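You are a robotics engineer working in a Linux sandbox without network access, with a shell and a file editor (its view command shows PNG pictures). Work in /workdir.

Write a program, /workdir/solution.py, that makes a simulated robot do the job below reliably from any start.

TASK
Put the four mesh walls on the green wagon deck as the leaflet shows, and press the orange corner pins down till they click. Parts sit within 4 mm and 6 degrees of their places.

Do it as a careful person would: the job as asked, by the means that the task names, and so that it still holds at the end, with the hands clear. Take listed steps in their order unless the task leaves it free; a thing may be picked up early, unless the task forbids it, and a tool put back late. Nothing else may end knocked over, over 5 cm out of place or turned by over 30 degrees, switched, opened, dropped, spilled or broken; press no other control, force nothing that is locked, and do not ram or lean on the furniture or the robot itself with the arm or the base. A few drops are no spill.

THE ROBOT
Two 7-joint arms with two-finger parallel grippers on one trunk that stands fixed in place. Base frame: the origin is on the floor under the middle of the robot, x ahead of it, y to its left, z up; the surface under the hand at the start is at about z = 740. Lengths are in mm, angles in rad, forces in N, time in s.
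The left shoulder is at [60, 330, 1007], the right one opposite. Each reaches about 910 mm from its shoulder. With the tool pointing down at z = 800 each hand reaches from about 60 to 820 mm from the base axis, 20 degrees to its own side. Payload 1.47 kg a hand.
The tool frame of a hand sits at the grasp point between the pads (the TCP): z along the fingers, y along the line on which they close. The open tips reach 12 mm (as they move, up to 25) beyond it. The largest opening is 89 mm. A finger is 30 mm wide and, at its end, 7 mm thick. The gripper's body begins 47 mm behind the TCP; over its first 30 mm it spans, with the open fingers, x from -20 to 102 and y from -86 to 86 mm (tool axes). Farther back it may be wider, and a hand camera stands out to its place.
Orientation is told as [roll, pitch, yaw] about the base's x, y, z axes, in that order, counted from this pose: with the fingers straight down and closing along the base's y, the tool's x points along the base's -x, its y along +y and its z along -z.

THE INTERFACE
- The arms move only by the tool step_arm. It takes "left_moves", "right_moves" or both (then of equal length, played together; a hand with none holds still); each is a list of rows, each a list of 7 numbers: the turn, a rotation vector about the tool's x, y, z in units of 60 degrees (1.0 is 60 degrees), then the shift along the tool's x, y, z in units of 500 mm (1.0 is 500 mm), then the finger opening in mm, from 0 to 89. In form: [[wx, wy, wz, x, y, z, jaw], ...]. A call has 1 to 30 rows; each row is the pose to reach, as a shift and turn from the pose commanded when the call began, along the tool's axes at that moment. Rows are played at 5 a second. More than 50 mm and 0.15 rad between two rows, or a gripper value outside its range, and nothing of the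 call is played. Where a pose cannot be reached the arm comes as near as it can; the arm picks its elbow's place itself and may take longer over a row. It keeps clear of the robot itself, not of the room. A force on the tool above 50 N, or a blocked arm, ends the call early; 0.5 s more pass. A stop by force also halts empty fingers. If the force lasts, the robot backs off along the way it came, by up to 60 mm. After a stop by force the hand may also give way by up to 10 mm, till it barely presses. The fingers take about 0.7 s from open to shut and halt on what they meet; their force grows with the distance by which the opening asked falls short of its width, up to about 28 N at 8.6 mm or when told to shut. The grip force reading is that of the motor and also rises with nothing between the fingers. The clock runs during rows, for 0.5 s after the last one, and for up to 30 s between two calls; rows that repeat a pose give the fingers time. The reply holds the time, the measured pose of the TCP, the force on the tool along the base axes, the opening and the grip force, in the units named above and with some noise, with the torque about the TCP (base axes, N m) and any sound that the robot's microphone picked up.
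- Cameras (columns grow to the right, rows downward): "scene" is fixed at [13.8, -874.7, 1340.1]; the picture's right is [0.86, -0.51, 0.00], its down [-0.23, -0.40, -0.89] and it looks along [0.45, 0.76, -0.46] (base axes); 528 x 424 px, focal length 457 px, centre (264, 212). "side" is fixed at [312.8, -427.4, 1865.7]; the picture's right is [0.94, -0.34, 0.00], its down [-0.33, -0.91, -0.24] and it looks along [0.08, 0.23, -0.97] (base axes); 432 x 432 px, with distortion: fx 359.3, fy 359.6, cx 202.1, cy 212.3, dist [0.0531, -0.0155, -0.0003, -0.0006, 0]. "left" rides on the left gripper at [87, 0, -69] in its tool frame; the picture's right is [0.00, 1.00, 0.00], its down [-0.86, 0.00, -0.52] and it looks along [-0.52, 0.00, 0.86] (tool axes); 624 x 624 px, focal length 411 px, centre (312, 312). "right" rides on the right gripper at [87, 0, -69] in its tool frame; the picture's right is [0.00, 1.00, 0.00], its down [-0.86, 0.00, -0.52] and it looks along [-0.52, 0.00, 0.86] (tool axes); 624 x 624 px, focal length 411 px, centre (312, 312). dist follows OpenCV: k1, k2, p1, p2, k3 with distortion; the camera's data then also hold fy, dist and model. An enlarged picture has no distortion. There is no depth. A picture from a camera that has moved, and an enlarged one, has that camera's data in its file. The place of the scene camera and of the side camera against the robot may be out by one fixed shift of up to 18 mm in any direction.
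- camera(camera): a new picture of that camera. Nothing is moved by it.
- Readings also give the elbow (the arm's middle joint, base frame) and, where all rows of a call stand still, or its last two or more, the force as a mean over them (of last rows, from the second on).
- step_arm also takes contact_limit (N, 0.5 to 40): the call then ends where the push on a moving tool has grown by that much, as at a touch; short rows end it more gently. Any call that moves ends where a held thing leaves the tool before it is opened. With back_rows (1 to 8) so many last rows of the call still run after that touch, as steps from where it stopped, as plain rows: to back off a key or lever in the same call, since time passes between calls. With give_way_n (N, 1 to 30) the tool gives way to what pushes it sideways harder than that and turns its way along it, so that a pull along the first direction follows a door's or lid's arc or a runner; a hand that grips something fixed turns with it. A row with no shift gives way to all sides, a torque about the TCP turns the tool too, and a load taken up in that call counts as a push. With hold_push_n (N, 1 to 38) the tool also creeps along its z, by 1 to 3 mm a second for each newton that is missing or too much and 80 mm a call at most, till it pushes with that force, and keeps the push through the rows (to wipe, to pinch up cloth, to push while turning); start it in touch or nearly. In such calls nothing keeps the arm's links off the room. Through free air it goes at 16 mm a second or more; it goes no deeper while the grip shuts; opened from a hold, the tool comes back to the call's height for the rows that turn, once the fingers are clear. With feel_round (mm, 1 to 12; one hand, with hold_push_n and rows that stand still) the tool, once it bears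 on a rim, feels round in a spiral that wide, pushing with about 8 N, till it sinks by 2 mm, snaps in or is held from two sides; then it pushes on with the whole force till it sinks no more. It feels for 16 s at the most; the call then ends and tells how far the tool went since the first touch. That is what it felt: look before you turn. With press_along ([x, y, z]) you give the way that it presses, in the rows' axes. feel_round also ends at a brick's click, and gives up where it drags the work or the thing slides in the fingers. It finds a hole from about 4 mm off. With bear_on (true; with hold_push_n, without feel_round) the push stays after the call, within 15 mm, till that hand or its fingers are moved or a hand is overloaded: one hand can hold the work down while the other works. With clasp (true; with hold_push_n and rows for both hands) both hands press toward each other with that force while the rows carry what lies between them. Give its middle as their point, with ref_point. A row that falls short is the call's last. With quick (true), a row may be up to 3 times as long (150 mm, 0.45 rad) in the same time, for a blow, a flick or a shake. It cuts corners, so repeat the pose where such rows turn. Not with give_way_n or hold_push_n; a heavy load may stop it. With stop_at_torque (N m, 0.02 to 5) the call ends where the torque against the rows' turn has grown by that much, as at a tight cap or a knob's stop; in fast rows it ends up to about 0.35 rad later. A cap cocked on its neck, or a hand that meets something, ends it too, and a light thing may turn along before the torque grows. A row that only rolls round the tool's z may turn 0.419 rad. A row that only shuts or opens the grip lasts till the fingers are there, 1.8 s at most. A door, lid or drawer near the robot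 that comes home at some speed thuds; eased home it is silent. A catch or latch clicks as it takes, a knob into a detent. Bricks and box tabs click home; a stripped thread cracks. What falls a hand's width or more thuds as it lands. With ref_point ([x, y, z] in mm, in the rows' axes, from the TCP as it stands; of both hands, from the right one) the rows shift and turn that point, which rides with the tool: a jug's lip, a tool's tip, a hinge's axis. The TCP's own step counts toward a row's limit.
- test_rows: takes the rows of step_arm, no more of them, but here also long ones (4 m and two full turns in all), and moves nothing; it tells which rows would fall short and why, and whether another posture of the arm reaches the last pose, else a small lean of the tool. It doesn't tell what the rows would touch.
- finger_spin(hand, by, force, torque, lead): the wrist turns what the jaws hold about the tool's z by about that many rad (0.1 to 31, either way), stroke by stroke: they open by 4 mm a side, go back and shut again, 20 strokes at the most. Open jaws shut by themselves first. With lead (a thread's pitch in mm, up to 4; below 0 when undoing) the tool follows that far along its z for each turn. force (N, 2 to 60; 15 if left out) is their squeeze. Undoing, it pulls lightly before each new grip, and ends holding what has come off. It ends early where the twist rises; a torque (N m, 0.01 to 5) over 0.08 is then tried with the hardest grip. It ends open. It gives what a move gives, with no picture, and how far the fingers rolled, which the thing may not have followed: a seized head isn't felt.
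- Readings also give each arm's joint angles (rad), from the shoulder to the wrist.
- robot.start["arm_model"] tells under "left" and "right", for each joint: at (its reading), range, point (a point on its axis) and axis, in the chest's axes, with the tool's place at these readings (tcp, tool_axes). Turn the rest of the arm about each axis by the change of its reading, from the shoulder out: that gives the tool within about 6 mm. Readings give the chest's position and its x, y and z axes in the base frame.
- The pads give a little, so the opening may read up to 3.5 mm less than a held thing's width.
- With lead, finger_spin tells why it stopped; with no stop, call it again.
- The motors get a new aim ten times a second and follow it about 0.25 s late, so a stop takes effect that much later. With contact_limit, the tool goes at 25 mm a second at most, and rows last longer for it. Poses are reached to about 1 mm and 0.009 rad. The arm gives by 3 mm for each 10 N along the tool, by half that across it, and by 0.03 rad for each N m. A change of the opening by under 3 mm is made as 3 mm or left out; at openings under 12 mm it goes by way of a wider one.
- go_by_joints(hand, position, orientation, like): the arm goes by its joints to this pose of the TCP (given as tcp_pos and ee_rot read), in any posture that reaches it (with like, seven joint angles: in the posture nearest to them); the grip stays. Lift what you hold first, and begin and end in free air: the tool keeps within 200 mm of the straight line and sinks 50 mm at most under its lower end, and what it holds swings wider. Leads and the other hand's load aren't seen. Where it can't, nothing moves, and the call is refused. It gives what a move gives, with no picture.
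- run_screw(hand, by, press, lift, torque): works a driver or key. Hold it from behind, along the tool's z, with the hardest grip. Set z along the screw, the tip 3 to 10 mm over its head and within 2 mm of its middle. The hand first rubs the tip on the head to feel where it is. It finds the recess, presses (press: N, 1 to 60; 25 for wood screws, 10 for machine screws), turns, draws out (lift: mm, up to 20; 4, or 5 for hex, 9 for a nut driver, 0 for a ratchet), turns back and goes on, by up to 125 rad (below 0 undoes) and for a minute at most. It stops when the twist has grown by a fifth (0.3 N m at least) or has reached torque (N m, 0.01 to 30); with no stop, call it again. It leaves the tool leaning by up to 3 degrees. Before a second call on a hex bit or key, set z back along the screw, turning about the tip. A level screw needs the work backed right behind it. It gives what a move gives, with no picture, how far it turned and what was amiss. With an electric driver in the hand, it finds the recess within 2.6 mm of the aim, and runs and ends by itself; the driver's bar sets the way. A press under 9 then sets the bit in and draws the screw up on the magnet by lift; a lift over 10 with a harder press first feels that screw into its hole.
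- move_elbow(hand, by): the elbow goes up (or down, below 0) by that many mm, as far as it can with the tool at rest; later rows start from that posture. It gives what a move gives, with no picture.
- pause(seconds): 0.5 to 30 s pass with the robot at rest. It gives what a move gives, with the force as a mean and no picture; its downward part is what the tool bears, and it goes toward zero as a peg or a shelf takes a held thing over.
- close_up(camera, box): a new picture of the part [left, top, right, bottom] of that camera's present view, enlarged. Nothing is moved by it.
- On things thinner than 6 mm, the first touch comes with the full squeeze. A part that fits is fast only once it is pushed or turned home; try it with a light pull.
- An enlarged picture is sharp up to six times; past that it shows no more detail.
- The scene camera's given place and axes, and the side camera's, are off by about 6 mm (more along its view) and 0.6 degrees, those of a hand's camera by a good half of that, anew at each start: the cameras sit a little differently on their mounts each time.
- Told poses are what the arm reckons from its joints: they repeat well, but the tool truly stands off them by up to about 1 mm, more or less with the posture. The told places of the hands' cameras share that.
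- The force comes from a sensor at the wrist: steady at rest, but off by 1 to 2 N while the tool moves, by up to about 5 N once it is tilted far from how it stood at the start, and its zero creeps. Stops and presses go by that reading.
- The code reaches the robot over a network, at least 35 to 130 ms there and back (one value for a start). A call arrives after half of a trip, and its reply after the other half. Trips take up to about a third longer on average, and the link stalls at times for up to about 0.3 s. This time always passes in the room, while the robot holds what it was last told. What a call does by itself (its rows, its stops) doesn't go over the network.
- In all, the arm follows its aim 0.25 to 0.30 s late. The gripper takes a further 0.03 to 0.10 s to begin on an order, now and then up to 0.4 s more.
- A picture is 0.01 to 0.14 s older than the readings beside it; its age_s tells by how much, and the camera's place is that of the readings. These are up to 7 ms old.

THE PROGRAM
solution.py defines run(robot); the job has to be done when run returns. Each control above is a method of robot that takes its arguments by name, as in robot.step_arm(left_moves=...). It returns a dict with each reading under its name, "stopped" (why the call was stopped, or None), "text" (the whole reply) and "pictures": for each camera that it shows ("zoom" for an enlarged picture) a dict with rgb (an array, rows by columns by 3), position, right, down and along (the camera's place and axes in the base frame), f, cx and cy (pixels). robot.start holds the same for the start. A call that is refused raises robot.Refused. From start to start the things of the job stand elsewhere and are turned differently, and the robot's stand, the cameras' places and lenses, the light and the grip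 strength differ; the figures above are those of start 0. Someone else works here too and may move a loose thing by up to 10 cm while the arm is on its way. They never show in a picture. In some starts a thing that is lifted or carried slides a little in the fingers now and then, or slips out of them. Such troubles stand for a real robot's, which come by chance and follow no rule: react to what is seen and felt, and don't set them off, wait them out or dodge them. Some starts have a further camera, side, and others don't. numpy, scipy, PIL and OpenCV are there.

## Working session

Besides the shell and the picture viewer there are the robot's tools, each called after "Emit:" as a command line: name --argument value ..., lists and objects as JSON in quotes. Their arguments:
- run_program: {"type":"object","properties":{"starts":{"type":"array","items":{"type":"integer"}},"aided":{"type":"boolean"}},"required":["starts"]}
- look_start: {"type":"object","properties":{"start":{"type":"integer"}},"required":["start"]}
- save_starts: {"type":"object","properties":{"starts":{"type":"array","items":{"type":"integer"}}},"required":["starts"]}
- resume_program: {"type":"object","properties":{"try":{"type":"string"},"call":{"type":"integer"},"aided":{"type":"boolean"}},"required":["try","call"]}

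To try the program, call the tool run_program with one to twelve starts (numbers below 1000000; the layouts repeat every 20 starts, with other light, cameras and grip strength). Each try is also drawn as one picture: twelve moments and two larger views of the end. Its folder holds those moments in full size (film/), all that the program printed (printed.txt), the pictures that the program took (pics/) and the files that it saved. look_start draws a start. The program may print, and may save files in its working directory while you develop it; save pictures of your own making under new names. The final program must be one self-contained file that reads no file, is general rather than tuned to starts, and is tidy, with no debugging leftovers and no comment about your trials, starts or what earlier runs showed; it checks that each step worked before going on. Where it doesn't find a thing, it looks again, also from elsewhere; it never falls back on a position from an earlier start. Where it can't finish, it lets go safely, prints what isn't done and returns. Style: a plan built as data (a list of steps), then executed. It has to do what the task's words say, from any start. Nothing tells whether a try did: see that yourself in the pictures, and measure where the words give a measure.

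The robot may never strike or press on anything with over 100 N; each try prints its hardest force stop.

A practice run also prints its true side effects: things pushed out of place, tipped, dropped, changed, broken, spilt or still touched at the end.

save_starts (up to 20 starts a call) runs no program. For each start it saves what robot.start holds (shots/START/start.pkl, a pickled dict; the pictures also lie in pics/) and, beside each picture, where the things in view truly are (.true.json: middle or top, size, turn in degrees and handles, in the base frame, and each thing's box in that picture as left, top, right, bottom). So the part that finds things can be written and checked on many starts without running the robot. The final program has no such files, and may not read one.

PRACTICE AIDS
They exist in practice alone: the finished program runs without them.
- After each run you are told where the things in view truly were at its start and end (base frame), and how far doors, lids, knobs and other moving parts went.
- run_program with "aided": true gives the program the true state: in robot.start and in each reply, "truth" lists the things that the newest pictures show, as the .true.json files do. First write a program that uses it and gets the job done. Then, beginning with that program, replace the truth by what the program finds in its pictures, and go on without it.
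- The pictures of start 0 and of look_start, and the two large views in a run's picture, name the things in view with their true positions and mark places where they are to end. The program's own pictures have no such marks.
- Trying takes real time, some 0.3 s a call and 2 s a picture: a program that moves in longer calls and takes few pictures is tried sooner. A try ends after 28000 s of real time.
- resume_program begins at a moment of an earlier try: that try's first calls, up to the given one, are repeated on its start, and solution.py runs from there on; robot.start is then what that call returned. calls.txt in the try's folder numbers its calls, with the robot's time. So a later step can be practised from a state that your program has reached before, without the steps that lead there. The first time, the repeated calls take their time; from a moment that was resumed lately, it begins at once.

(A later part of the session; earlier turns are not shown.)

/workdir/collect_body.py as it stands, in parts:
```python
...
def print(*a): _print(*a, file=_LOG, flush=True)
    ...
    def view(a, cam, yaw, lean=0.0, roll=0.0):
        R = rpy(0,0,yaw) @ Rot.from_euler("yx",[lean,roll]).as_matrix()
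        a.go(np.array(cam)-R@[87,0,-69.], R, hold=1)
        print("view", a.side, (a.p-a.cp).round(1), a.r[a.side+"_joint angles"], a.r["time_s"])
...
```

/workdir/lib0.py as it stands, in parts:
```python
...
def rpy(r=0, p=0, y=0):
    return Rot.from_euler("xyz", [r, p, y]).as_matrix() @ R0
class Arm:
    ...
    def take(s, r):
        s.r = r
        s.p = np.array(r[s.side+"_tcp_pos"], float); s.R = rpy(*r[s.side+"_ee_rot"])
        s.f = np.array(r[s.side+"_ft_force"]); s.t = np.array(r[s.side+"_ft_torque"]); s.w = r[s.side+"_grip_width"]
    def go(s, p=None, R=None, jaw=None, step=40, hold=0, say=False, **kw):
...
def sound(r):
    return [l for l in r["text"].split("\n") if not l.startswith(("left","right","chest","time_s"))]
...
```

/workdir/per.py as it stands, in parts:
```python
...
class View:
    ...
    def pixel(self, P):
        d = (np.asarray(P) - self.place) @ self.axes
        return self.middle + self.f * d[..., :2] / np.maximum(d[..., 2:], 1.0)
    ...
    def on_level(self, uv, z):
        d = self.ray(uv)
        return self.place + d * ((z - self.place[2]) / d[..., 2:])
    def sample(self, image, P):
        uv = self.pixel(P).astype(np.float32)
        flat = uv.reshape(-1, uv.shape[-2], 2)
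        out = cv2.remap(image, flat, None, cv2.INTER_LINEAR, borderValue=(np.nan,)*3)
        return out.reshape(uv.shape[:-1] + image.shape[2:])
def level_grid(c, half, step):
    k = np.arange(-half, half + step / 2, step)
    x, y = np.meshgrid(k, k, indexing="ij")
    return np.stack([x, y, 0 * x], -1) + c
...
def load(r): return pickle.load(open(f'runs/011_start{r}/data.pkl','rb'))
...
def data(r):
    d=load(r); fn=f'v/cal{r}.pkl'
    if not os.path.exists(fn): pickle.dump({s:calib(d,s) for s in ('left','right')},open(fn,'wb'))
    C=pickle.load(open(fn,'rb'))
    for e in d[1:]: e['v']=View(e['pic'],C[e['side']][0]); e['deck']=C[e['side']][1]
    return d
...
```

View /workdir/v/a.jpg

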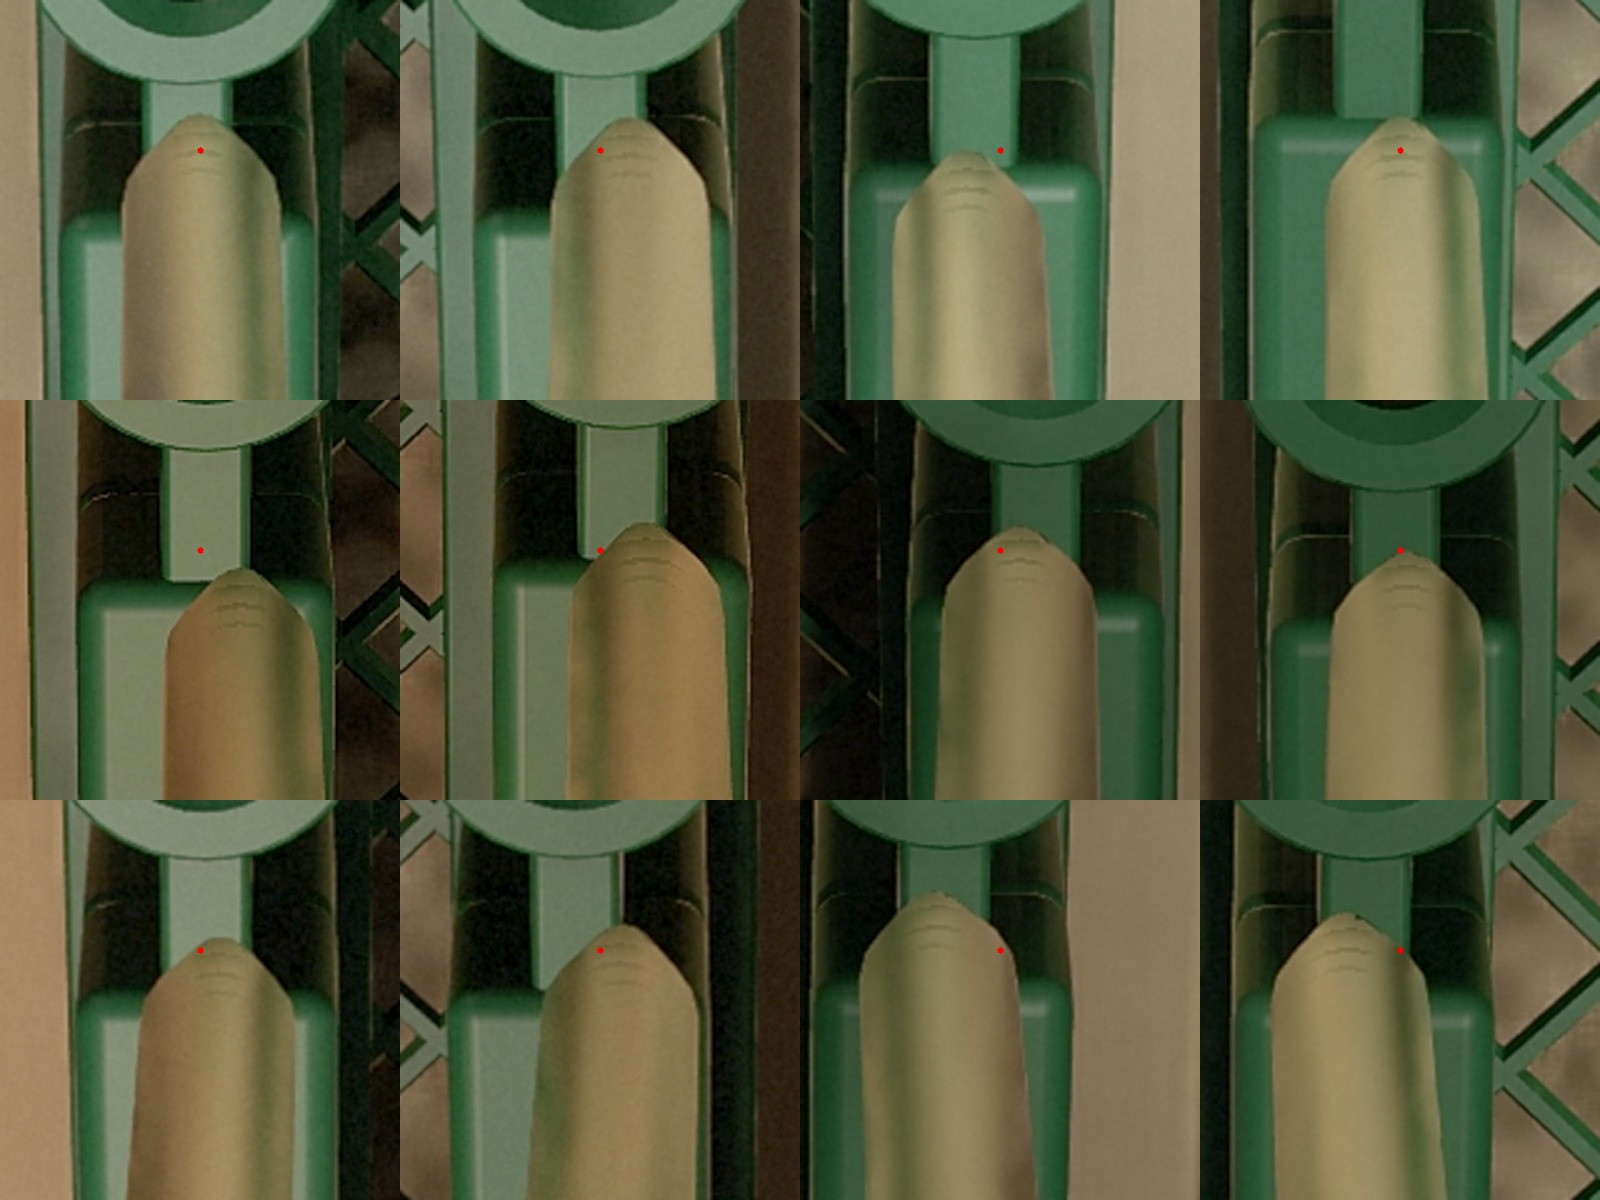

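View /workdir/v/b.jpg

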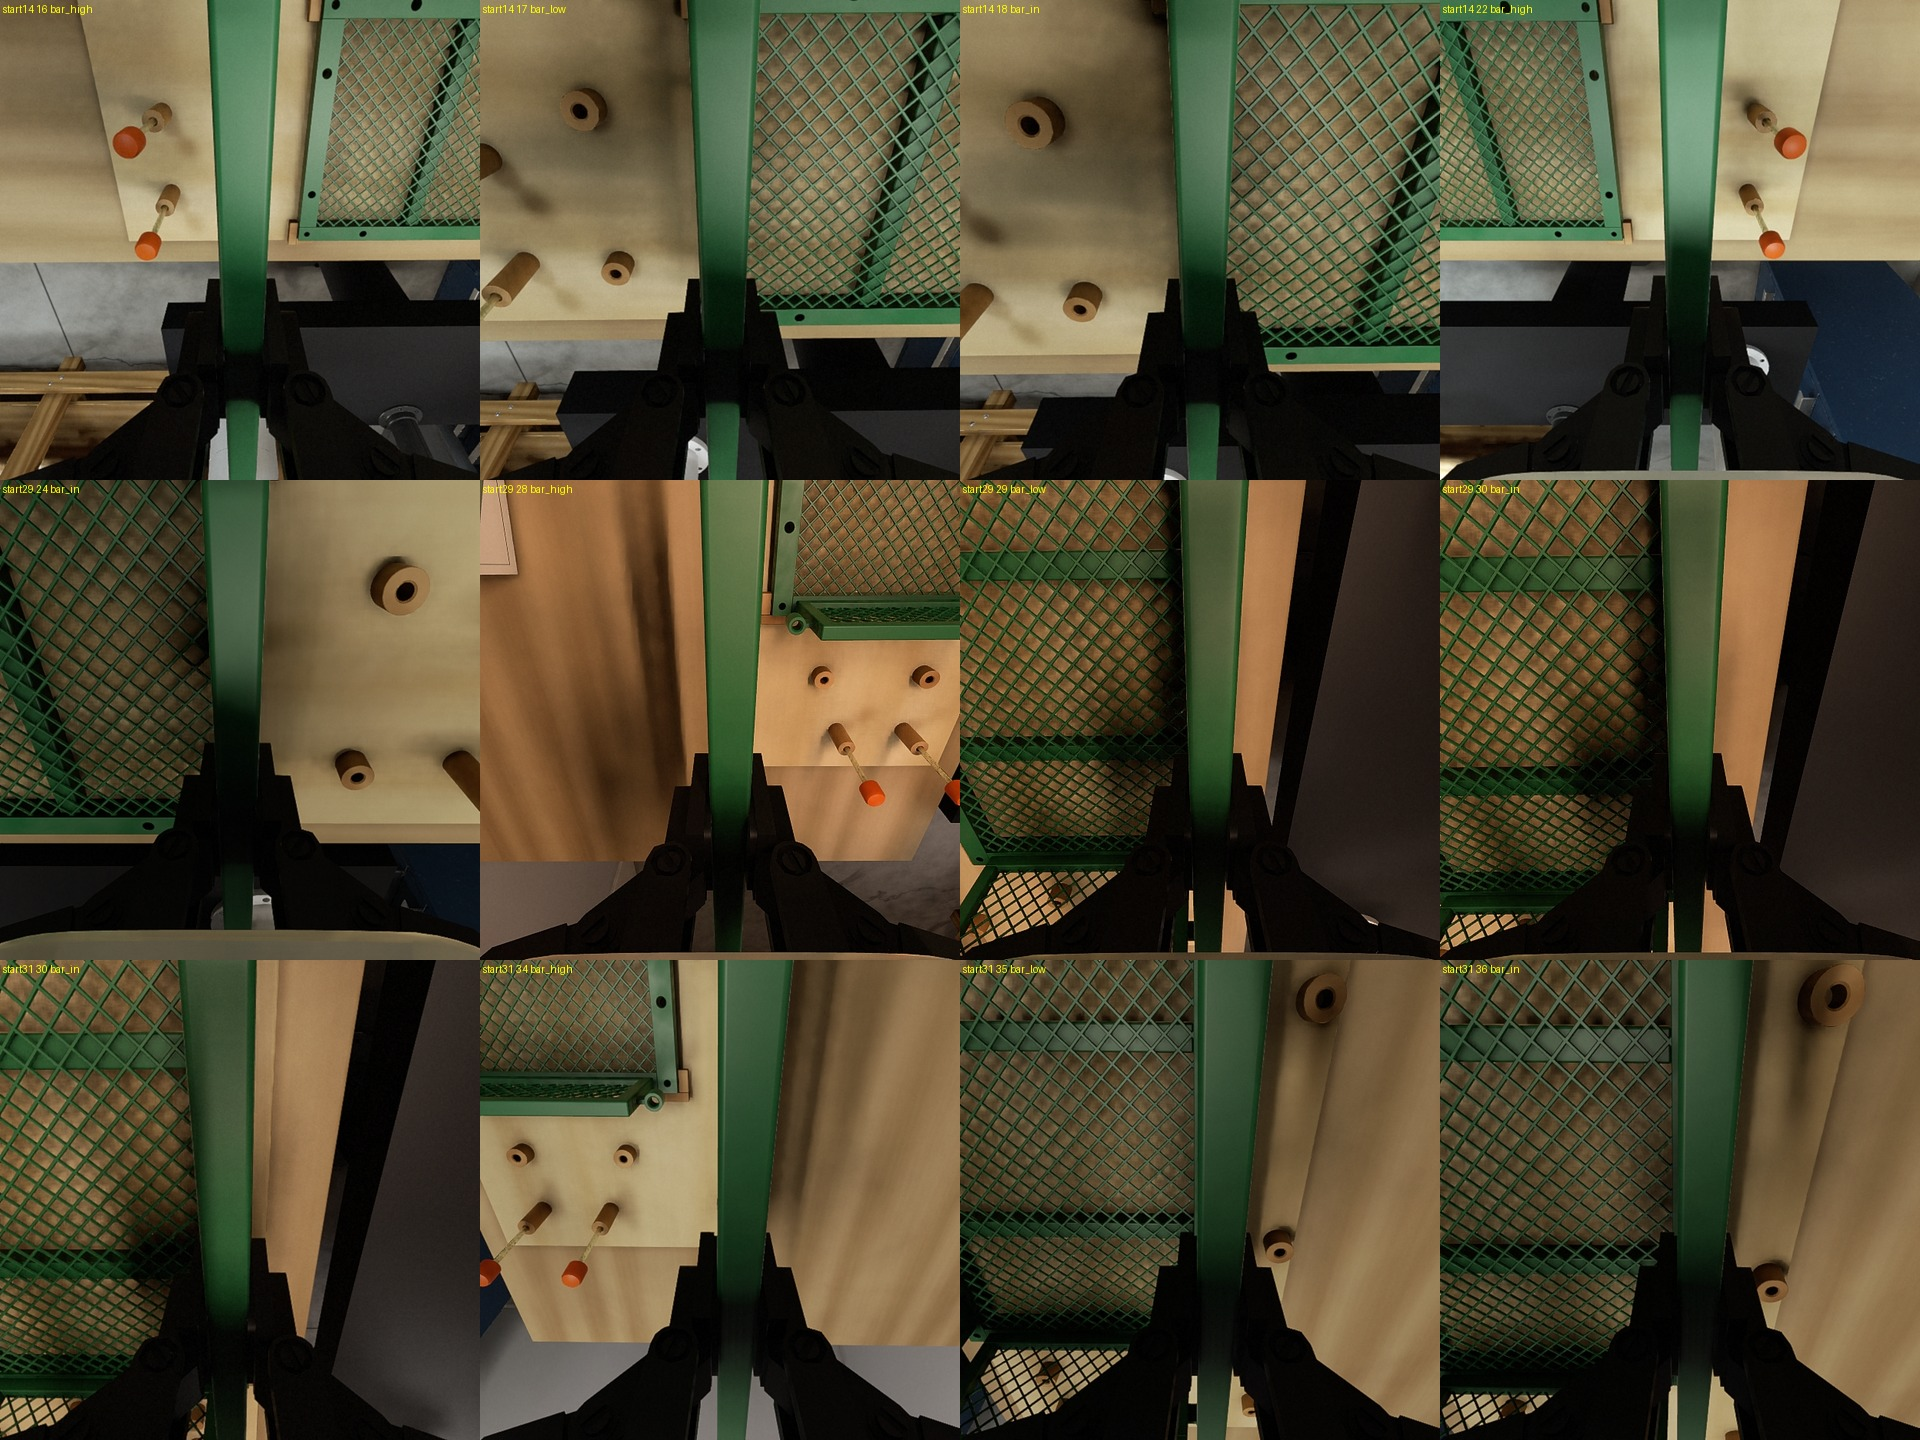

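```bash
cd /workdir && cat >> per.py <<'E'
def bar_in_hand(view, tcp, R):
    """Depth of a held top bar's upper face under the TCP and its slope, both along the tool's z."""
    r, g, _ = np.moveaxis(cv2.GaussianBlur(view.rgb, (0, 0), 0.8), 2, 0)
    paint = (g - r) / (g + 40)
    rise = np.gradient(paint, axis=1).astype(np.float32)
    edge = rise / (np.abs(rise) + 0.03)
    x = np.linspace(22, 84, 50)
    def score(depth, slope, y, skew):
        depth, slope, y, skew = (k[..., None] for k in np.broadcast_arrays(depth, slope, y, skew))
        sides = [np.nan_to_num(view.sample(edge, tcp + np.stack(np.broadcast_arrays(x, y + skew * (x-50) + side * 6, depth + 1.3 + slope * x), -1) @ R.T)).mean(-1) * -side for side in (-1, 1)]
        return np.sqrt(np.maximum(sides[0], 0) * np.maximum(sides[1], 0))
    best = np.array([5, 0, 0, 0.]); 
    span = np.array([21, 0.25, 1.5, 0.015]); counts=(22, 21, 11, 5)
    for _ in range(3):
        grid = np.stack(np.meshgrid(*[b + np.linspace(-s, s, n) for b, s, n in zip(best, span, counts)], indexing="ij"), -1).reshape(-1, 4)
        s = score(*grid.T)
        best = grid[s.argmax()]
        span = 3.0 * span / (np.array(counts) - 1); counts=(11,11,7,5)
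    return best, s.max()
E
cat > t1.py <<'E'
from per import *
import time
for r in (14,29,31,18,1,6):
    d=data(r); D=d[0]['D']
    for e in d:
        if e['tag'][:3]=='bar':
            v=e['v']; t=time.time()
            b,s=bar_in_hand(v,e['tcp'],e['R'])
            w=[t for t in e['truth'] if 'mesh' in t['name'] and np.linalg.norm(np.array(t['centre'])-e['tcp'])<100]
            print(r,e['side'][0],e['tag'],'depth %.1f slope %.3f y %.2f skew %.3f score %.2f'%(*b,s),[(round(float(e['tcp'][2]-t['foot_top_z'][1]),1),t['tilt'],t['size']) for t in w],'%.2f'%(time.time()-t))
E
python3 t1.py
```

```text
14 l bar_high depth -2.8 slope -0.048 y -0.15 skew -0.002 score 0.76 [(-8.1, 0, [245.0, 15.0, 117.0])] 0.25
14 l bar_low depth -2.6 slope -0.063 y 0.15 skew -0.002 score 0.72 [(-8.3, 1, [245.0, 15.0, 117.0])] 0.17
14 l bar_in depth -5.2 slope -0.018 y -0.08 skew 0.000 score 0.72 [(-7.8, 0, [245.0, 15.0, 117.0])] 0.16
14 r bar_high depth -5.1 slope -0.014 y -0.15 skew 0.004 score 0.74 [(-8.9, 0, [245.0, 15.0, 117.0])] 0.16
14 r bar_low depth -2.2 slope -0.067 y -0.00 skew 0.000 score 0.69 [(-9.2, 0, [245.0, 15.0, 117.0])] 0.16
14 r bar_in depth -4.0 slope -0.033 y -0.53 skew 0.002 score 0.67 [(-8.7, 0, [245.0, 15.0, 117.0])] 0.16
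14 r bar_high depth -5.2 slope -0.013 y 1.27 skew 0.002 score 0.80 [(-8.5, 0, [415.0, 15.0, 117.0])] 0.15
14 r bar_low depth -2.2 slope -0.026 y 1.50 skew 0.000 score 0.75 [(-7.7, 0, [415.0, 15.0, 117.0])] 0.17
14 r bar_in depth -2.6 slope -0.017 y 1.35 skew 0.002 score 0.75 [(-6.6, 0, [415.0, 15.0, 117.0])] 0.16
14 l bar_high depth -8.6 slope 0.028 y -0.00 skew 0.000 score 0.79 [(-9.0, 1, [415.0, 15.0, 117.0])] 0.16
14 l bar_low depth -7.6 slope 0.010 y 0.37 skew -0.001 score 0.73 [(-7.9, 0, [415.0, 15.0, 117.0])] 0.16
14 l bar_in depth -7.8 slope 0.018 y 0.37 skew 0.000 score 0.76 [(-7.8, 0, [415.0, 15.0, 117.0])] 0.17
29 l bar_high depth -8.2 slope 0.019 y 0.90 skew 0.004 score 0.81 [(-8.3, 0, [245.0, 15.0, 117.0])] 0.16
29 l bar_low depth -4.6 slope -0.042 y 0.30 skew 0.000 score 0.77 [(-8.8, 0, [245.0, 15.0, 117.0])] 0.16
29 l bar_in depth -4.7 slope -0.037 y 0.22 skew -0.002 score 0.76 [(-8.5, 0, [245.0, 15.0, 117.0])] 0.16
29 r bar_high depth -5.4 slope -0.027 y -0.23 skew 0.000 score 0.76 [(-9.0, 0, [245.0, 15.0, 117.0])] 0.15
29 r bar_low depth -4.4 slope -0.052 y -0.15 skew 0.000 score 0.70 [(-8.9, 0, [245.0, 15.0, 117.0])] 0.15
29 r bar_in depth -7.0 slope -0.014 y -0.23 skew 0.000 score 0.70 [(-8.5, 0, [245.0, 15.0, 117.0])] 0.16
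29 l bar_high depth -6.2 slope 0.010 y 0.22 skew 0.000 score 0.83 [(-6.4, 0, [415.0, 15.0, 117.0])] 0.16
29 l bar_low depth -6.4 slope 0.019 y 0.97 skew 0.000 score 0.78 [(-7.2, 0, [415.0, 15.0, 117.0])] 0.15
29 l bar_in depth -6.4 slope 0.033 y 0.68 skew 0.000 score 0.78 [(-6.1, 0, [415.0, 15.0, 117.0])] 0.15
29 r bar_high depth -4.6 slope -0.025 y -0.90 skew 0.000 score 0.80 [(-8.5, 0, [415.0, 15.0, 117.0])] 0.15
29 r bar_low depth -4.4 slope -0.032 y -0.90 skew 0.000 score 0.75 [(-8.0, 0, [415.0, 15.0, 117.0])] 0.15
29 r bar_in depth -5.4 slope -0.027 y -0.90 skew 0.000 score 0.74 [(-7.8, 0, [415.0, 15.0, 117.0])] 0.15
31 l bar_high depth -7.1 slope -0.001 y -0.45 skew 0.006 score 0.75 [(-8.3, 0, [245.0, 15.0, 117.0])] 0.15
31 l bar_low depth -5.0 slope -0.044 y -0.08 skew 0.006 score 0.73 [(-9.0, 0, [245.0, 15.0, 117.0])] 0.16
31 l bar_in depth -3.8 slope -0.062 y -0.30 skew 0.006 score 0.73 [(-8.1, 1, [245.0, 15.0, 117.0])] 0.16
31 r bar_high depth -6.9 slope 0.011 y -0.08 skew 0.001 score 0.75 [(-8.7, 0, [245.0, 15.0, 117.0])] 0.15
31 r bar_low depth -7.4 slope -0.060 y -0.68 skew -0.009 score 0.62 [(-8.2, 0, [245.0, 15.0, 117.0])] 0.15
31 r bar_in depth -5.4 slope -0.003 y -0.15 skew 0.002 score 0.66 [(-8.0, 0, [245.0, 15.0, 117.0])] 0.15
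31 l bar_high depth -10.9 slope 0.036 y -0.53 skew -0.004 score 0.80 [(-9.3, 0, [415.0, 15.0, 117.0])] 0.15
31 l bar_low depth -8.7 slope 0.010 y -0.23 skew 0.000 score 0.75 [(-10.5, 1, [415.0, 15.0, 117.0])] 0.15
31 l bar_in depth -9.4 slope 0.008 y -0.30 skew 0.000 score 0.74 [(-9.2, 0, [415.0, 15.0, 117.0])] 0.15
31 r bar_high depth -6.3 slope -0.016 y 0.68 skew 0.000 score 0.80 [(-9.6, 1, [415.0, 15.0, 117.0])] 0.16
31 r bar_low depth -5.3 slope -0.026 y 0.53 skew -0.004 score 0.72 [(-9.0, 0, [415.0, 15.0, 117.0])] 0.15
31 r bar_in depth -6.2 slope -0.013 y 0.60 skew 0.000 score 0.72 [(-9.0, 0, [415.0, 15.0, 117.0])] 0.15
18 l bar_high depth -7.0 slope -0.003 y -0.30 skew 0.007 score 0.80 [(-7.8, 0, [245.0, 15.0, 117.0])] 0.16
18 l bar_low depth -5.0 slope -0.032 y -0.30 skew 0.007 score 0.78 [(-9.2, 1, [245.0, 15.0, 117.0])] 0.15
18 l bar_in depth -5.4 slope -0.020 y -0.38 skew 0.007 score 0.78 [(-7.9, 0, [245.0, 15.0, 117.0])] 0.15
18 r bar_high depth -3.6 slope -0.032 y 0.97 skew 0.002 score 0.74 [(-7.8, 0, [245.0, 15.0, 117.0])] 0.16
18 r bar_low depth -2.9 slope -0.049 y 1.05 skew 0.002 score 0.71 [(-8.3, 0, [245.0, 15.0, 117.0])] 0.15
18 r bar_in depth -3.4 slope -0.038 y 0.97 skew 0.000 score 0.71 [(-8.4, 1, [245.0, 15.0, 117.0])] 0.15
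```

```bash
cd /workdir
cat >> per.py <<'E'
from scipy.signal import fftconvolve
def unit(v): return v / np.linalg.norm(v)
def edge_field(view, grid, step):
    shade = cv2.GaussianBlur(np.log(np.nan_to_num(view.sample(view.rgb, grid)) + 12), (0, 0), 0.25 / step)
    slope = (np.gradient(shade, axis=0) + 1j * np.gradient(shade, axis=1)) / step
    edge = (slope ** 2).sum(-1)
    return edge / (np.abs(edge) + 0.2 ** 2)
def orange(rgb): return (rgb[..., 0] - 2 * rgb[..., 1] + rgb[..., 2]) / (rgb[..., 0] + 10)
def head_rim(view, tcp, R):
    z = np.arange(-5, 45, 0.2)
    P = np.stack(np.broadcast_arrays(10.0, np.linspace(-2, 2, 9)[:, None], z), -1)
    o = orange(np.nan_to_num(view.sample(view.rgb, tcp + P @ R.T)).mean(0))
    fall = ndimage.gaussian_filter1d(-o, 3, order=1)
    return z[fall.argmax()], o[fall.argmax()-15], o[fall.argmax()+15]
def spot_tip(view, guess, axis, step=0.2):
    sight = unit(guess - view.place)
    across = unit(np.cross(axis, sight)); along = np.cross(sight, across)
    flat = level_grid(np.zeros(3), 24, step)
    grid = guess + flat[..., :1] * along + flat[..., 1:2] * across
    edge = edge_field(view, grid, step)
    spot = level_grid(np.zeros(3), 12, step)
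    width = np.interp(-spot[..., 0], [-0.7, -0.4, 0.6, 1.9, 2.9], [0, 1, 2, 2.9, 3.05])
    inside = cv2.GaussianBlur((np.abs(spot[..., 1]) < width).astype(float), (0, 0), 0.25 / step)
    outline = np.gradient(inside, axis=0) + 1j * np.gradient(inside, axis=1)
    score = 1
    for part in (spot[..., 0] > -2, (spot[..., 0] <= -2) & (spot[..., 1] > 0), (spot[..., 0] <= -2) & (spot[..., 1] < 0)):
        kernel = part * np.abs(outline) * np.exp(-2j * np.angle(outline))
        score = score * np.maximum(fftconvolve(edge, kernel[::-1, ::-1], "same").real / np.abs(kernel).sum(), 0)
    score = np.cbrt(score) * (np.linalg.norm(flat, axis=-1) < 12)
    p = grid[np.unravel_index(score.argmax(), score.shape)]
    return p, score.max(), score[np.linalg.norm(grid - p, axis=-1) > 2].max()
E
cat > t1.py <<'E'
from per import *
from PIL import Image
rows=[]
for r in (14,29,31):
    d=data(r); D=d[0]['D']; ims=[]
    for i,e in enumerate(d):
        if e['tag'] in ('pin_tip',):
            tcp,R=e['tcp'],e['R']
            hs=[head_rim(d[k]['v'],d[k]['tcp'],d[k]['R']) for k in (i-2,i-1,i+1)]
            t=[t for t in e['truth'] if t['name']=='corner pin' and np.linalg.norm(np.array(t['centre'])-e['tcp'])<100][0]
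            out=[]
            for v in (d[i-1]['v'],e['v']):
                g=tcp+R@[0,0,hs[1][0]+112]
                p,s,s2=spot_tip(v,g,R[:,2]); tip=v.on_level(v.pixel(p),g[2]); out+=[R.T@(tip-tcp),round(float(s),2),round(float(s2),2)]
            print(r,np.array(hs).round(2).tolist(),'true tip z %.1f'%(tcp[2]-t['foot_top_z'][0]),R.T@(np.array(t['centre'])-tcp),*out)
            u,w=v.pixel(e['tcp']+e['R']@[0,0,126]).astype(int)
            a=cv2.resize(v.rgb[w-60:w+100,u-80:u+80],(320,320),interpolation=cv2.INTER_CUBIC)
            a=255*(np.clip(a,0,255)/255)**.7
            cv2.circle(a,tuple(((v.pixel(p)-[u-80,w-60])*2).astype(int).tolist()),3,(255,0,0),-1)
            ims+=[a]
    rows+= [np.hstack(ims)]
Image.fromarray(np.clip(np.vstack(rows),0,255).astype(np.uint8)).save('v/a.jpg',quality=92)
E
python3 t1.py
```

```text
14 [[11.6, 0.51, -0.16], [11.8, 0.37, -0.21], [12.0, 0.36, -0.21]] true tip z 124.1 [ 1.78  0.31 57.1 ] [  1.75  -0.01 123.8 ] 0.75 0.54 [  1.53  -0.01 123.8 ] 0.75 0.58
14 [[11.0, 0.49, -0.16], [11.4, 0.47, -0.21], [11.4, 0.45, -0.19]] true tip z 124.6 [ 1.33 -0.2  57.6 ] [  1.53   1.18 123.41] 0.78 0.56 [  1.53   1.18 123.41] 0.78 0.57
14 [[10.6, 0.41, -0.19], [11.8, 0.35, -0.19], [11.2, 0.33, -0.24]] true tip z 125.6 [-1.87 -1.54 58.59] [ -0.03  -1.39 123.79] 0.73 0.58 [ -0.03  -1.39 123.79] 0.74 0.59
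14 [[12.2, 0.38, -0.18], [12.2, 0.37, -0.23], [12.0, 0.34, -0.25]] true tip z 124.4 [-0.71 -0.59 57.4 ] [  1.31  -0.02 124.19] 0.83 0.51 [  1.31  -0.03 124.19] 0.83 0.51
29 [[10.6, 0.63, -0.04], [10.2, 0.51, -0.09], [10.2, 0.52, -0.1]] true tip z 124.1 [-0.79  0.6  57.11] [ -0.18   1.41 122.21] 0.74 0.56 [ -0.18   1.4  122.21] 0.77 0.55
29 [[11.0, 0.62, -0.04], [11.8, 0.62, -0.09], [11.4, 0.59, -0.09]] true tip z 124.2 [-0.3  -0.09 58.2 ] [  1.14   1.95 123.8 ] 0.78 0.6 [  0.92   1.97 123.8 ] 0.75 0.61
29 [[11.2, 0.45, -0.19], [11.6, 0.39, -0.23], [12.0, 0.37, -0.25]] true tip z 124.8 [ 0.72  0.2  57.8 ] [  1.29   0.61 123.6 ] 0.83 0.54 [  1.29   0.61 123.6 ] 0.81 0.54
29 [[10.4, 0.47, -0.18], [11.6, 0.45, -0.19], [11.2, 0.43, -0.23]] true tip z 126.3 [-0.1 -0.1 59.3] [  0.21   0.4  123.6 ] 0.83 0.55 [  0.21   0.4  123.6 ] 0.83 0.61
31 [[12.8, 0.56, -0.08], [13.0, 0.5, -0.13], [12.6, 0.49, -0.13]] true tip z 126.5 [-0.01  0.8  59.5 ] [ -0.02   0.79 125.  ] 0.73 0.6 [ -0.05   0.78 125.  ] 0.71 0.6
31 [[11.0, 0.6, -0.08], [11.2, 0.61, -0.15], [11.4, 0.57, -0.16]] true tip z 125.2 [ 0.52  0.58 58.21] [  1.28   0.84 123.21] 0.76 0.54 [  1.28   0.83 123.2 ] 0.77 0.61
31 [[13.6, 0.45, -0.13], [13.4, 0.4, -0.1], [13.8, 0.39, -0.13]] true tip z 125.6 [ 1.17 -0.72 58.6 ] [  1.97  -2.92 125.39] 0.79 0.64 [  1.77  -2.71 125.39] 0.77 0.64
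31 [[11.6, 0.48, -0.22], [12.2, 0.44, -0.2], [11.8, 0.43, -0.35]] true tip z 124.1 [ 0.41 -0.99 57.1 ] [  1.56  -2.49 124.21] 0.82 0.68 [  1.34  -2.5  124.21] 0.81 0.66
```

View /workdir/v/a.jpg

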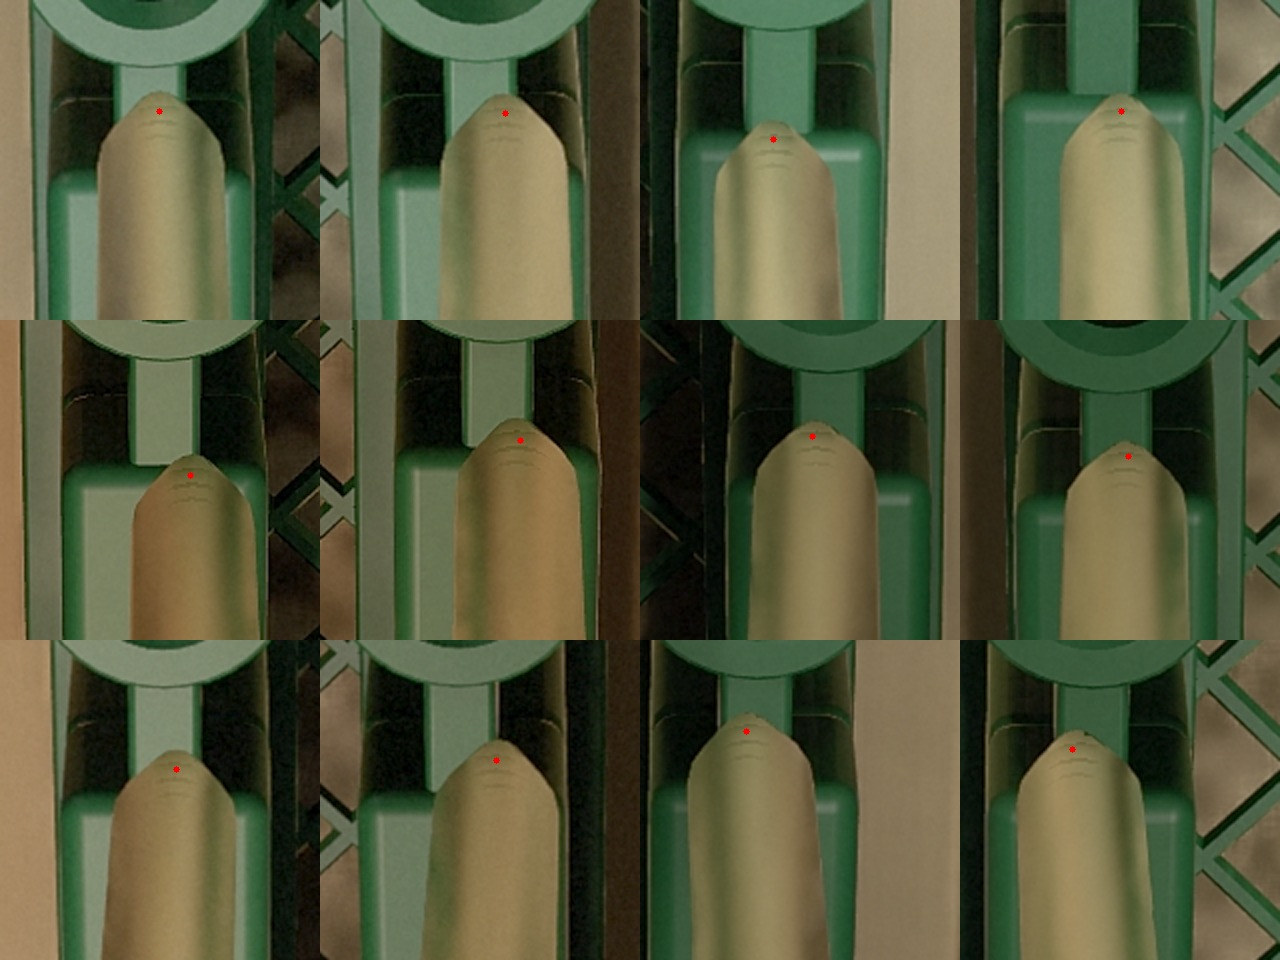

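```bash
cd /workdir
cat lib0.py > solution.py && cat >> solution.py <<'E'
def run(robot):
    a=Arm(robot,"left")
    r = robot.go_by_joints(hand="left", position=[380,520,1100], orientation=[0,0,float(np.pi)], like=[-0.5,-.4,0,2.1,0,1.43,-0.5])
    a.take(r); a.cp,a.cR=np.array([380,520,1100.]),rpy(0,0,np.pi)
    a.go([700,700,1200]); print(a.p)
    r=a.go([950,900,1200]); print(a.p, r["stopped"], sound(r))
    r=a.go([700,700,1200]); print(a.p, r["stopped"], sound(r))
    print(sorted(r.keys()))
E
```

```text
(no output)
```

Emit:
run_program --starts '[4]' --aided true

```text
start 4: the program ran to its end; ended at 10 s after 4 calls; force stops 0; side effects: none; picture: runs/012_start4/film.png
truly, at the start (base frame, mm): short mesh end middle [369.0, 285.0, 811.0], turned 0.0 degrees; long mesh side middle [551.0, 220.0, 811.0], turned -90.0 degrees; short mesh end middle [369.0, -285.0, 811.0], turned 0.0 degrees; long mesh side middle [551.0, -220.0, 811.0], turned -90.0 degrees; corner pin middle [308.0, 365.0, 819.0], turned -90.0 degrees; corner pin middle [398.0, 365.0, 819.0], turned -90.0 degrees; corner pin middle [308.0, -365.0, 819.0], turned -90.0 degrees; corner pin middle [398.0, -365.0, 819.0], turned -90.0 degrees; wagon deck middle [374.0, 0.0, 762.0], turned -90.0 degrees; wagon bed kit board middle [403.0, 0.0, 768.0], turned -90.0 degrees
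truly, at the end (base frame, mm): short mesh end middle [369.0, 285.0, 811.0], turned 0.0 degrees; long mesh side middle [551.0, 220.0, 811.0], turned -90.0 degrees; short mesh end middle [369.0, -285.0, 811.0], turned 0.0 degrees; long mesh side middle [551.0, -220.0, 811.0], turned -90.0 degrees; corner pin middle [308.0, 365.0, 819.0], turned -90.0 degrees; corner pin middle [398.0, 365.0, 819.0], turned -90.0 degrees; corner pin middle [308.0, -365.0, 819.0], turned -90.0 degrees; corner pin middle [398.0, -365.0, 819.0], turned -90.0 degrees; wagon deck middle [374.0, 0.0, 762.0], turned -90.0 degrees; wagon bed kit board middle [403.0, 0.0, 768.0], turned -90.0 degrees
[ 567.6  625.5 1159.4]
[ 568.2  626.5 1157.8] None []
[ 318.4  425.9 1157.1] None []
['chest axes', 'chest position', "left joints allow a turn about the tool's z of", 'left_ee_rot', 'left_elbow', 'left_ft_force', 'left_ft_torque', 'left_grip_force', 'left_grip_width', 'left_joint angles', 'left_tcp_pos', 'pictures', 'right_ee_rot', 'right_elbow', 'right_ft_force', 'right_ft_torque', 'right_grip_force', 'right_grip_width', 'right_joint angles', 'right_tcp_pos', 'stopped', 'text', 'time_s', 'truth']
```

Emit:
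save_starts --starts '[900001,900022,900043,900064,900085,900106,900127,900148,900169,900190,500011,500032,500053,500074,500095,500116,500137,500158,500179,500200]'

```text
shots/900001: start.pkl, pics/000_scene.true.json, pics/000_right.true.json, pics/000_left.true.json, pics/000_side.true.json
shots/900022: start.pkl, pics/000_scene.true.json, pics/000_right.true.json, pics/000_left.true.json, pics/000_side.true.json
shots/900043: start.pkl, pics/000_scene.true.json, pics/000_right.true.json, pics/000_left.true.json, pics/000_side.true.json
shots/900064: start.pkl, pics/000_scene.true.json, pics/000_right.true.json, pics/000_left.true.json, pics/000_side.true.json
shots/900085: start.pkl, pics/000_scene.true.json, pics/000_right.true.json, pics/000_left.true.json, pics/000_side.true.json
shots/900106: start.pkl, pics/000_scene.true.json, pics/000_right.true.json, pics/000_left.true.json, pics/000_side.true.json
shots/900127: start.pkl, pics/000_scene.true.json, pics/000_right.true.json, pics/000_left.true.json, pics/000_side.true.json
shots/900148: start.pkl, pics/000_scene.true.json, pics/000_right.true.json, pics/000_left.true.json, pics/000_side.true.json
shots/900169: start.pkl, pics/000_scene.true.json, pics/000_right.true.json, pics/000_left.true.json, pics/000_side.true.json
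shots/900190: start.pkl, pics/000_scene.true.json, pics/000_right.true.json, pics/000_left.true.json, pics/000_side.true.json
shots/500011: start.pkl, pics/000_scene.true.json, pics/000_right.true.json, pics/000_left.true.json, pics/000_side.true.json
shots/500032: start.pkl, pics/000_scene.true.json, pics/000_right.true.json, pics/000_left.true.json, pics/000_side.true.json
shots/500053: start.pkl, pics/000_scene.true.json, pics/000_right.true.json, pics/000_left.true.json, pics/000_side.true.json
shots/500074: start.pkl, pics/000_scene.true.json, pics/000_right.true.json, pics/000_left.true.json, pics/000_side.true.json
shots/500095: start.pkl, pics/000_scene.true.json, pics/000_right.true.json, pics/000_left.true.json, pics/000_side.true.json
shots/500116: start.pkl, pics/000_scene.true.json, pics/000_right.true.json, pics/000_left.true.json, pics/000_side.true.json
shots/500137: start.pkl, pics/000_scene.true.json, pics/000_right.true.json, pics/000_left.true.json, pics/000_side.true.json
shots/500158: start.pkl, pics/000_scene.true.json, pics/000_right.true.json, pics/000_left.true.json, pics/000_side.true.json
shots/500179: start.pkl, pics/000_scene.true.json, pics/000_right.true.json, pics/000_left.true.json, pics/000_side.true.json
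shots/500200: start.pkl, pics/000_scene.true.json, pics/000_right.true.json, pics/000_left.true.json, pics/000_side.true.json
```

```bash
cd /workdir
python3 - <<'E'
import pickle,glob,numpy as np
from lib0 import rpy
for f in sorted(glob.glob('shots/[59]0*/start.pkl')):
    s=pickle.load(open(f,'rb'))
    out=[]
    for h in ('left','right'):
        p=s['pictures'][h]; R=rpy(*s[h+'_ee_rot'])
        out+=[p['f'],p['rgb'].shape[:2],'dist' in p,(R.T@(np.array(p['position'])-s[h+'_tcp_pos'])).round(1),np.round(s[h+'_tcp_pos'])]
    print(f[6:12],s['chest position'],*out)
E
```

```text
500011 [-0.2, 0.0, 1007.0] 411.4 (624, 624) False [ 86.1  -0.1 -69.7] [461.  39. 994.] 411.4 (624, 624) False [ 85.9  -0.3 -69.6] [ 404. -401. 1062.]
500032 [0.0, 0.1, 1006.9] 411.4 (624, 624) False [ 87.    0.3 -69.8] [ 417.  200. 1060.] 411.4 (624, 624) False [ 87.2   1.  -69.3] [ 386.  -68. 1078.]
500053 [-0.2, -0.0, 1006.9] 411.4 (624, 624) False [ 86.8  -0.3 -69.8] [ 424.  270. 1036.] 411.4 (624, 624) False [ 87.5  -0.2 -69.3] [ 383.  -82. 1090.]
500074 [0.0, -0.0, 1006.9] 411.4 (624, 624) False [ 87.    0.1 -69.6] [ 387.  254. 1100.] 411.4 (624, 624) False [ 87.6   0.7 -69.3] [ 383.  -83. 1115.]
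500095 [0.1, 0.1, 1007.0] 411.4 (624, 624) False [ 87.1  -0.1 -69.7] [ 423.  188. 1042.] 411.4 (624, 624) False [ 87.3   0.4 -69. ] [ 407. -219. 1085.]
500116 [0.0, 0.0, 1007.0] 411.4 (624, 624) False [ 86.9   0.6 -69.6] [ 380.   94. 1094.] 411.4 (624, 624) False [ 86.5   0.7 -69.6] [ 391. -248. 1046.]
500137 [0.1, 0.1, 1007.1] 411.4 (624, 624) False [ 86.4  -0.  -69.5] [ 412.  210. 1087.] 411.4 (624, 624) False [ 86.1  -0.1 -69.6] [ 378. -103. 1097.]
500158 [0.2, -0.1, 1006.9] 411.4 (624, 624) False [ 86.1   0.2 -69.6] [ 386.   69. 1107.] 411.4 (624, 624) False [ 86.    0.4 -69.4] [ 416. -200. 1021.]
500179 [0.0, -0.0, 1006.9] 411.4 (624, 624) False [ 86.9  -0.  -69.2] [ 404.  226. 1086.] 411.4 (624, 624) False [ 87.9  -0.3 -69.6] [ 376. -111. 1085.]
500200 [-0.0, 0.0, 1006.9] 411.4 (624, 624) False [ 86.4   0.3 -69.9] [ 389.   41. 1056.] 411.4 (624, 624) False [ 85.7   0.6 -69.4] [ 360. -290. 1090.]
900001 [-0.1, -0.1, 1007.0] 411.4 (624, 624) False [ 86.5  -0.1 -69.5] [ 455.   83. 1048.] 411.4 (624, 624) False [ 86.2  -0.4 -69.4] [ 418. -339. 1040.]
900022 [0.0, 0.2, 1007.1] 411.4 (624, 624) False [ 86.6   0.2 -69.6] [ 474.  245. 1018.] 411.4 (624, 624) False [ 86.3   0.9 -69.3] [ 427. -178. 1022.]
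900043 [0.0, 0.1, 1007.1] 411.4 (624, 624) False [ 86.6   0.2 -69.2] [ 376.  109. 1071.] 411.4 (624, 624) False [ 86.2   0.9 -69. ] [ 410. -278. 1031.]
900064 [-0.0, -0.1, 1006.8] 411.4 (624, 624) False [ 86.7   0.2 -69.6] [ 348.  180. 1104.] 411.4 (624, 624) False [ 85.9   0.  -69.7] [ 429. -174. 1067.]
900085 [0.2, -0.0, 1007.0] 411.4 (624, 624) False [ 86.8   0.4 -69.8] [ 392.  363. 1045.] 411.4 (624, 624) False [ 87.    0.8 -69.5] [ 456.  -78. 1039.]
900106 [-0.2, -0.0, 1007.0] 411.4 (624, 624) False [ 86.6  -0.5 -69. ] [ 461.  408. 1046.] 411.4 (624, 624) False [ 86.9  -0.6 -69.3] [ 462.  -21. 1113.]
900127 [-0.1, -0.2, 1006.9] 411.4 (624, 624) False [ 86.4   0.  -69.4] [ 372.  121. 1116.] 411.4 (624, 624) False [ 87.8  -1.1 -68.9] [ 430. -171. 1074.]
900148 [-0.0, -0.0, 1007.1] 411.4 (624, 624) False [ 86.5  -0.3 -69.5] [ 411.  213. 1022.] 411.4 (624, 624) False [ 86.4  -1.2 -69.6] [ 349. -178. 1110.]
900169 [-0.1, -0.0, 1006.9] 411.4 (624, 624) False [ 86.6   0.2 -69.5] [ 489.   81. 1117.] 411.4 (624, 624) False [ 84.    0.4 -66.4] [ 434. -398. 1046.]
900190 [0.1, 0.1, 1007.0] 411.4 (624, 624) False [ 86.9   0.3 -69.4] [ 359.  292. 1102.] 411.4 (624, 624) False [ 86.9   0.8 -69.7] [ 462.  -20. 1122.]
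```

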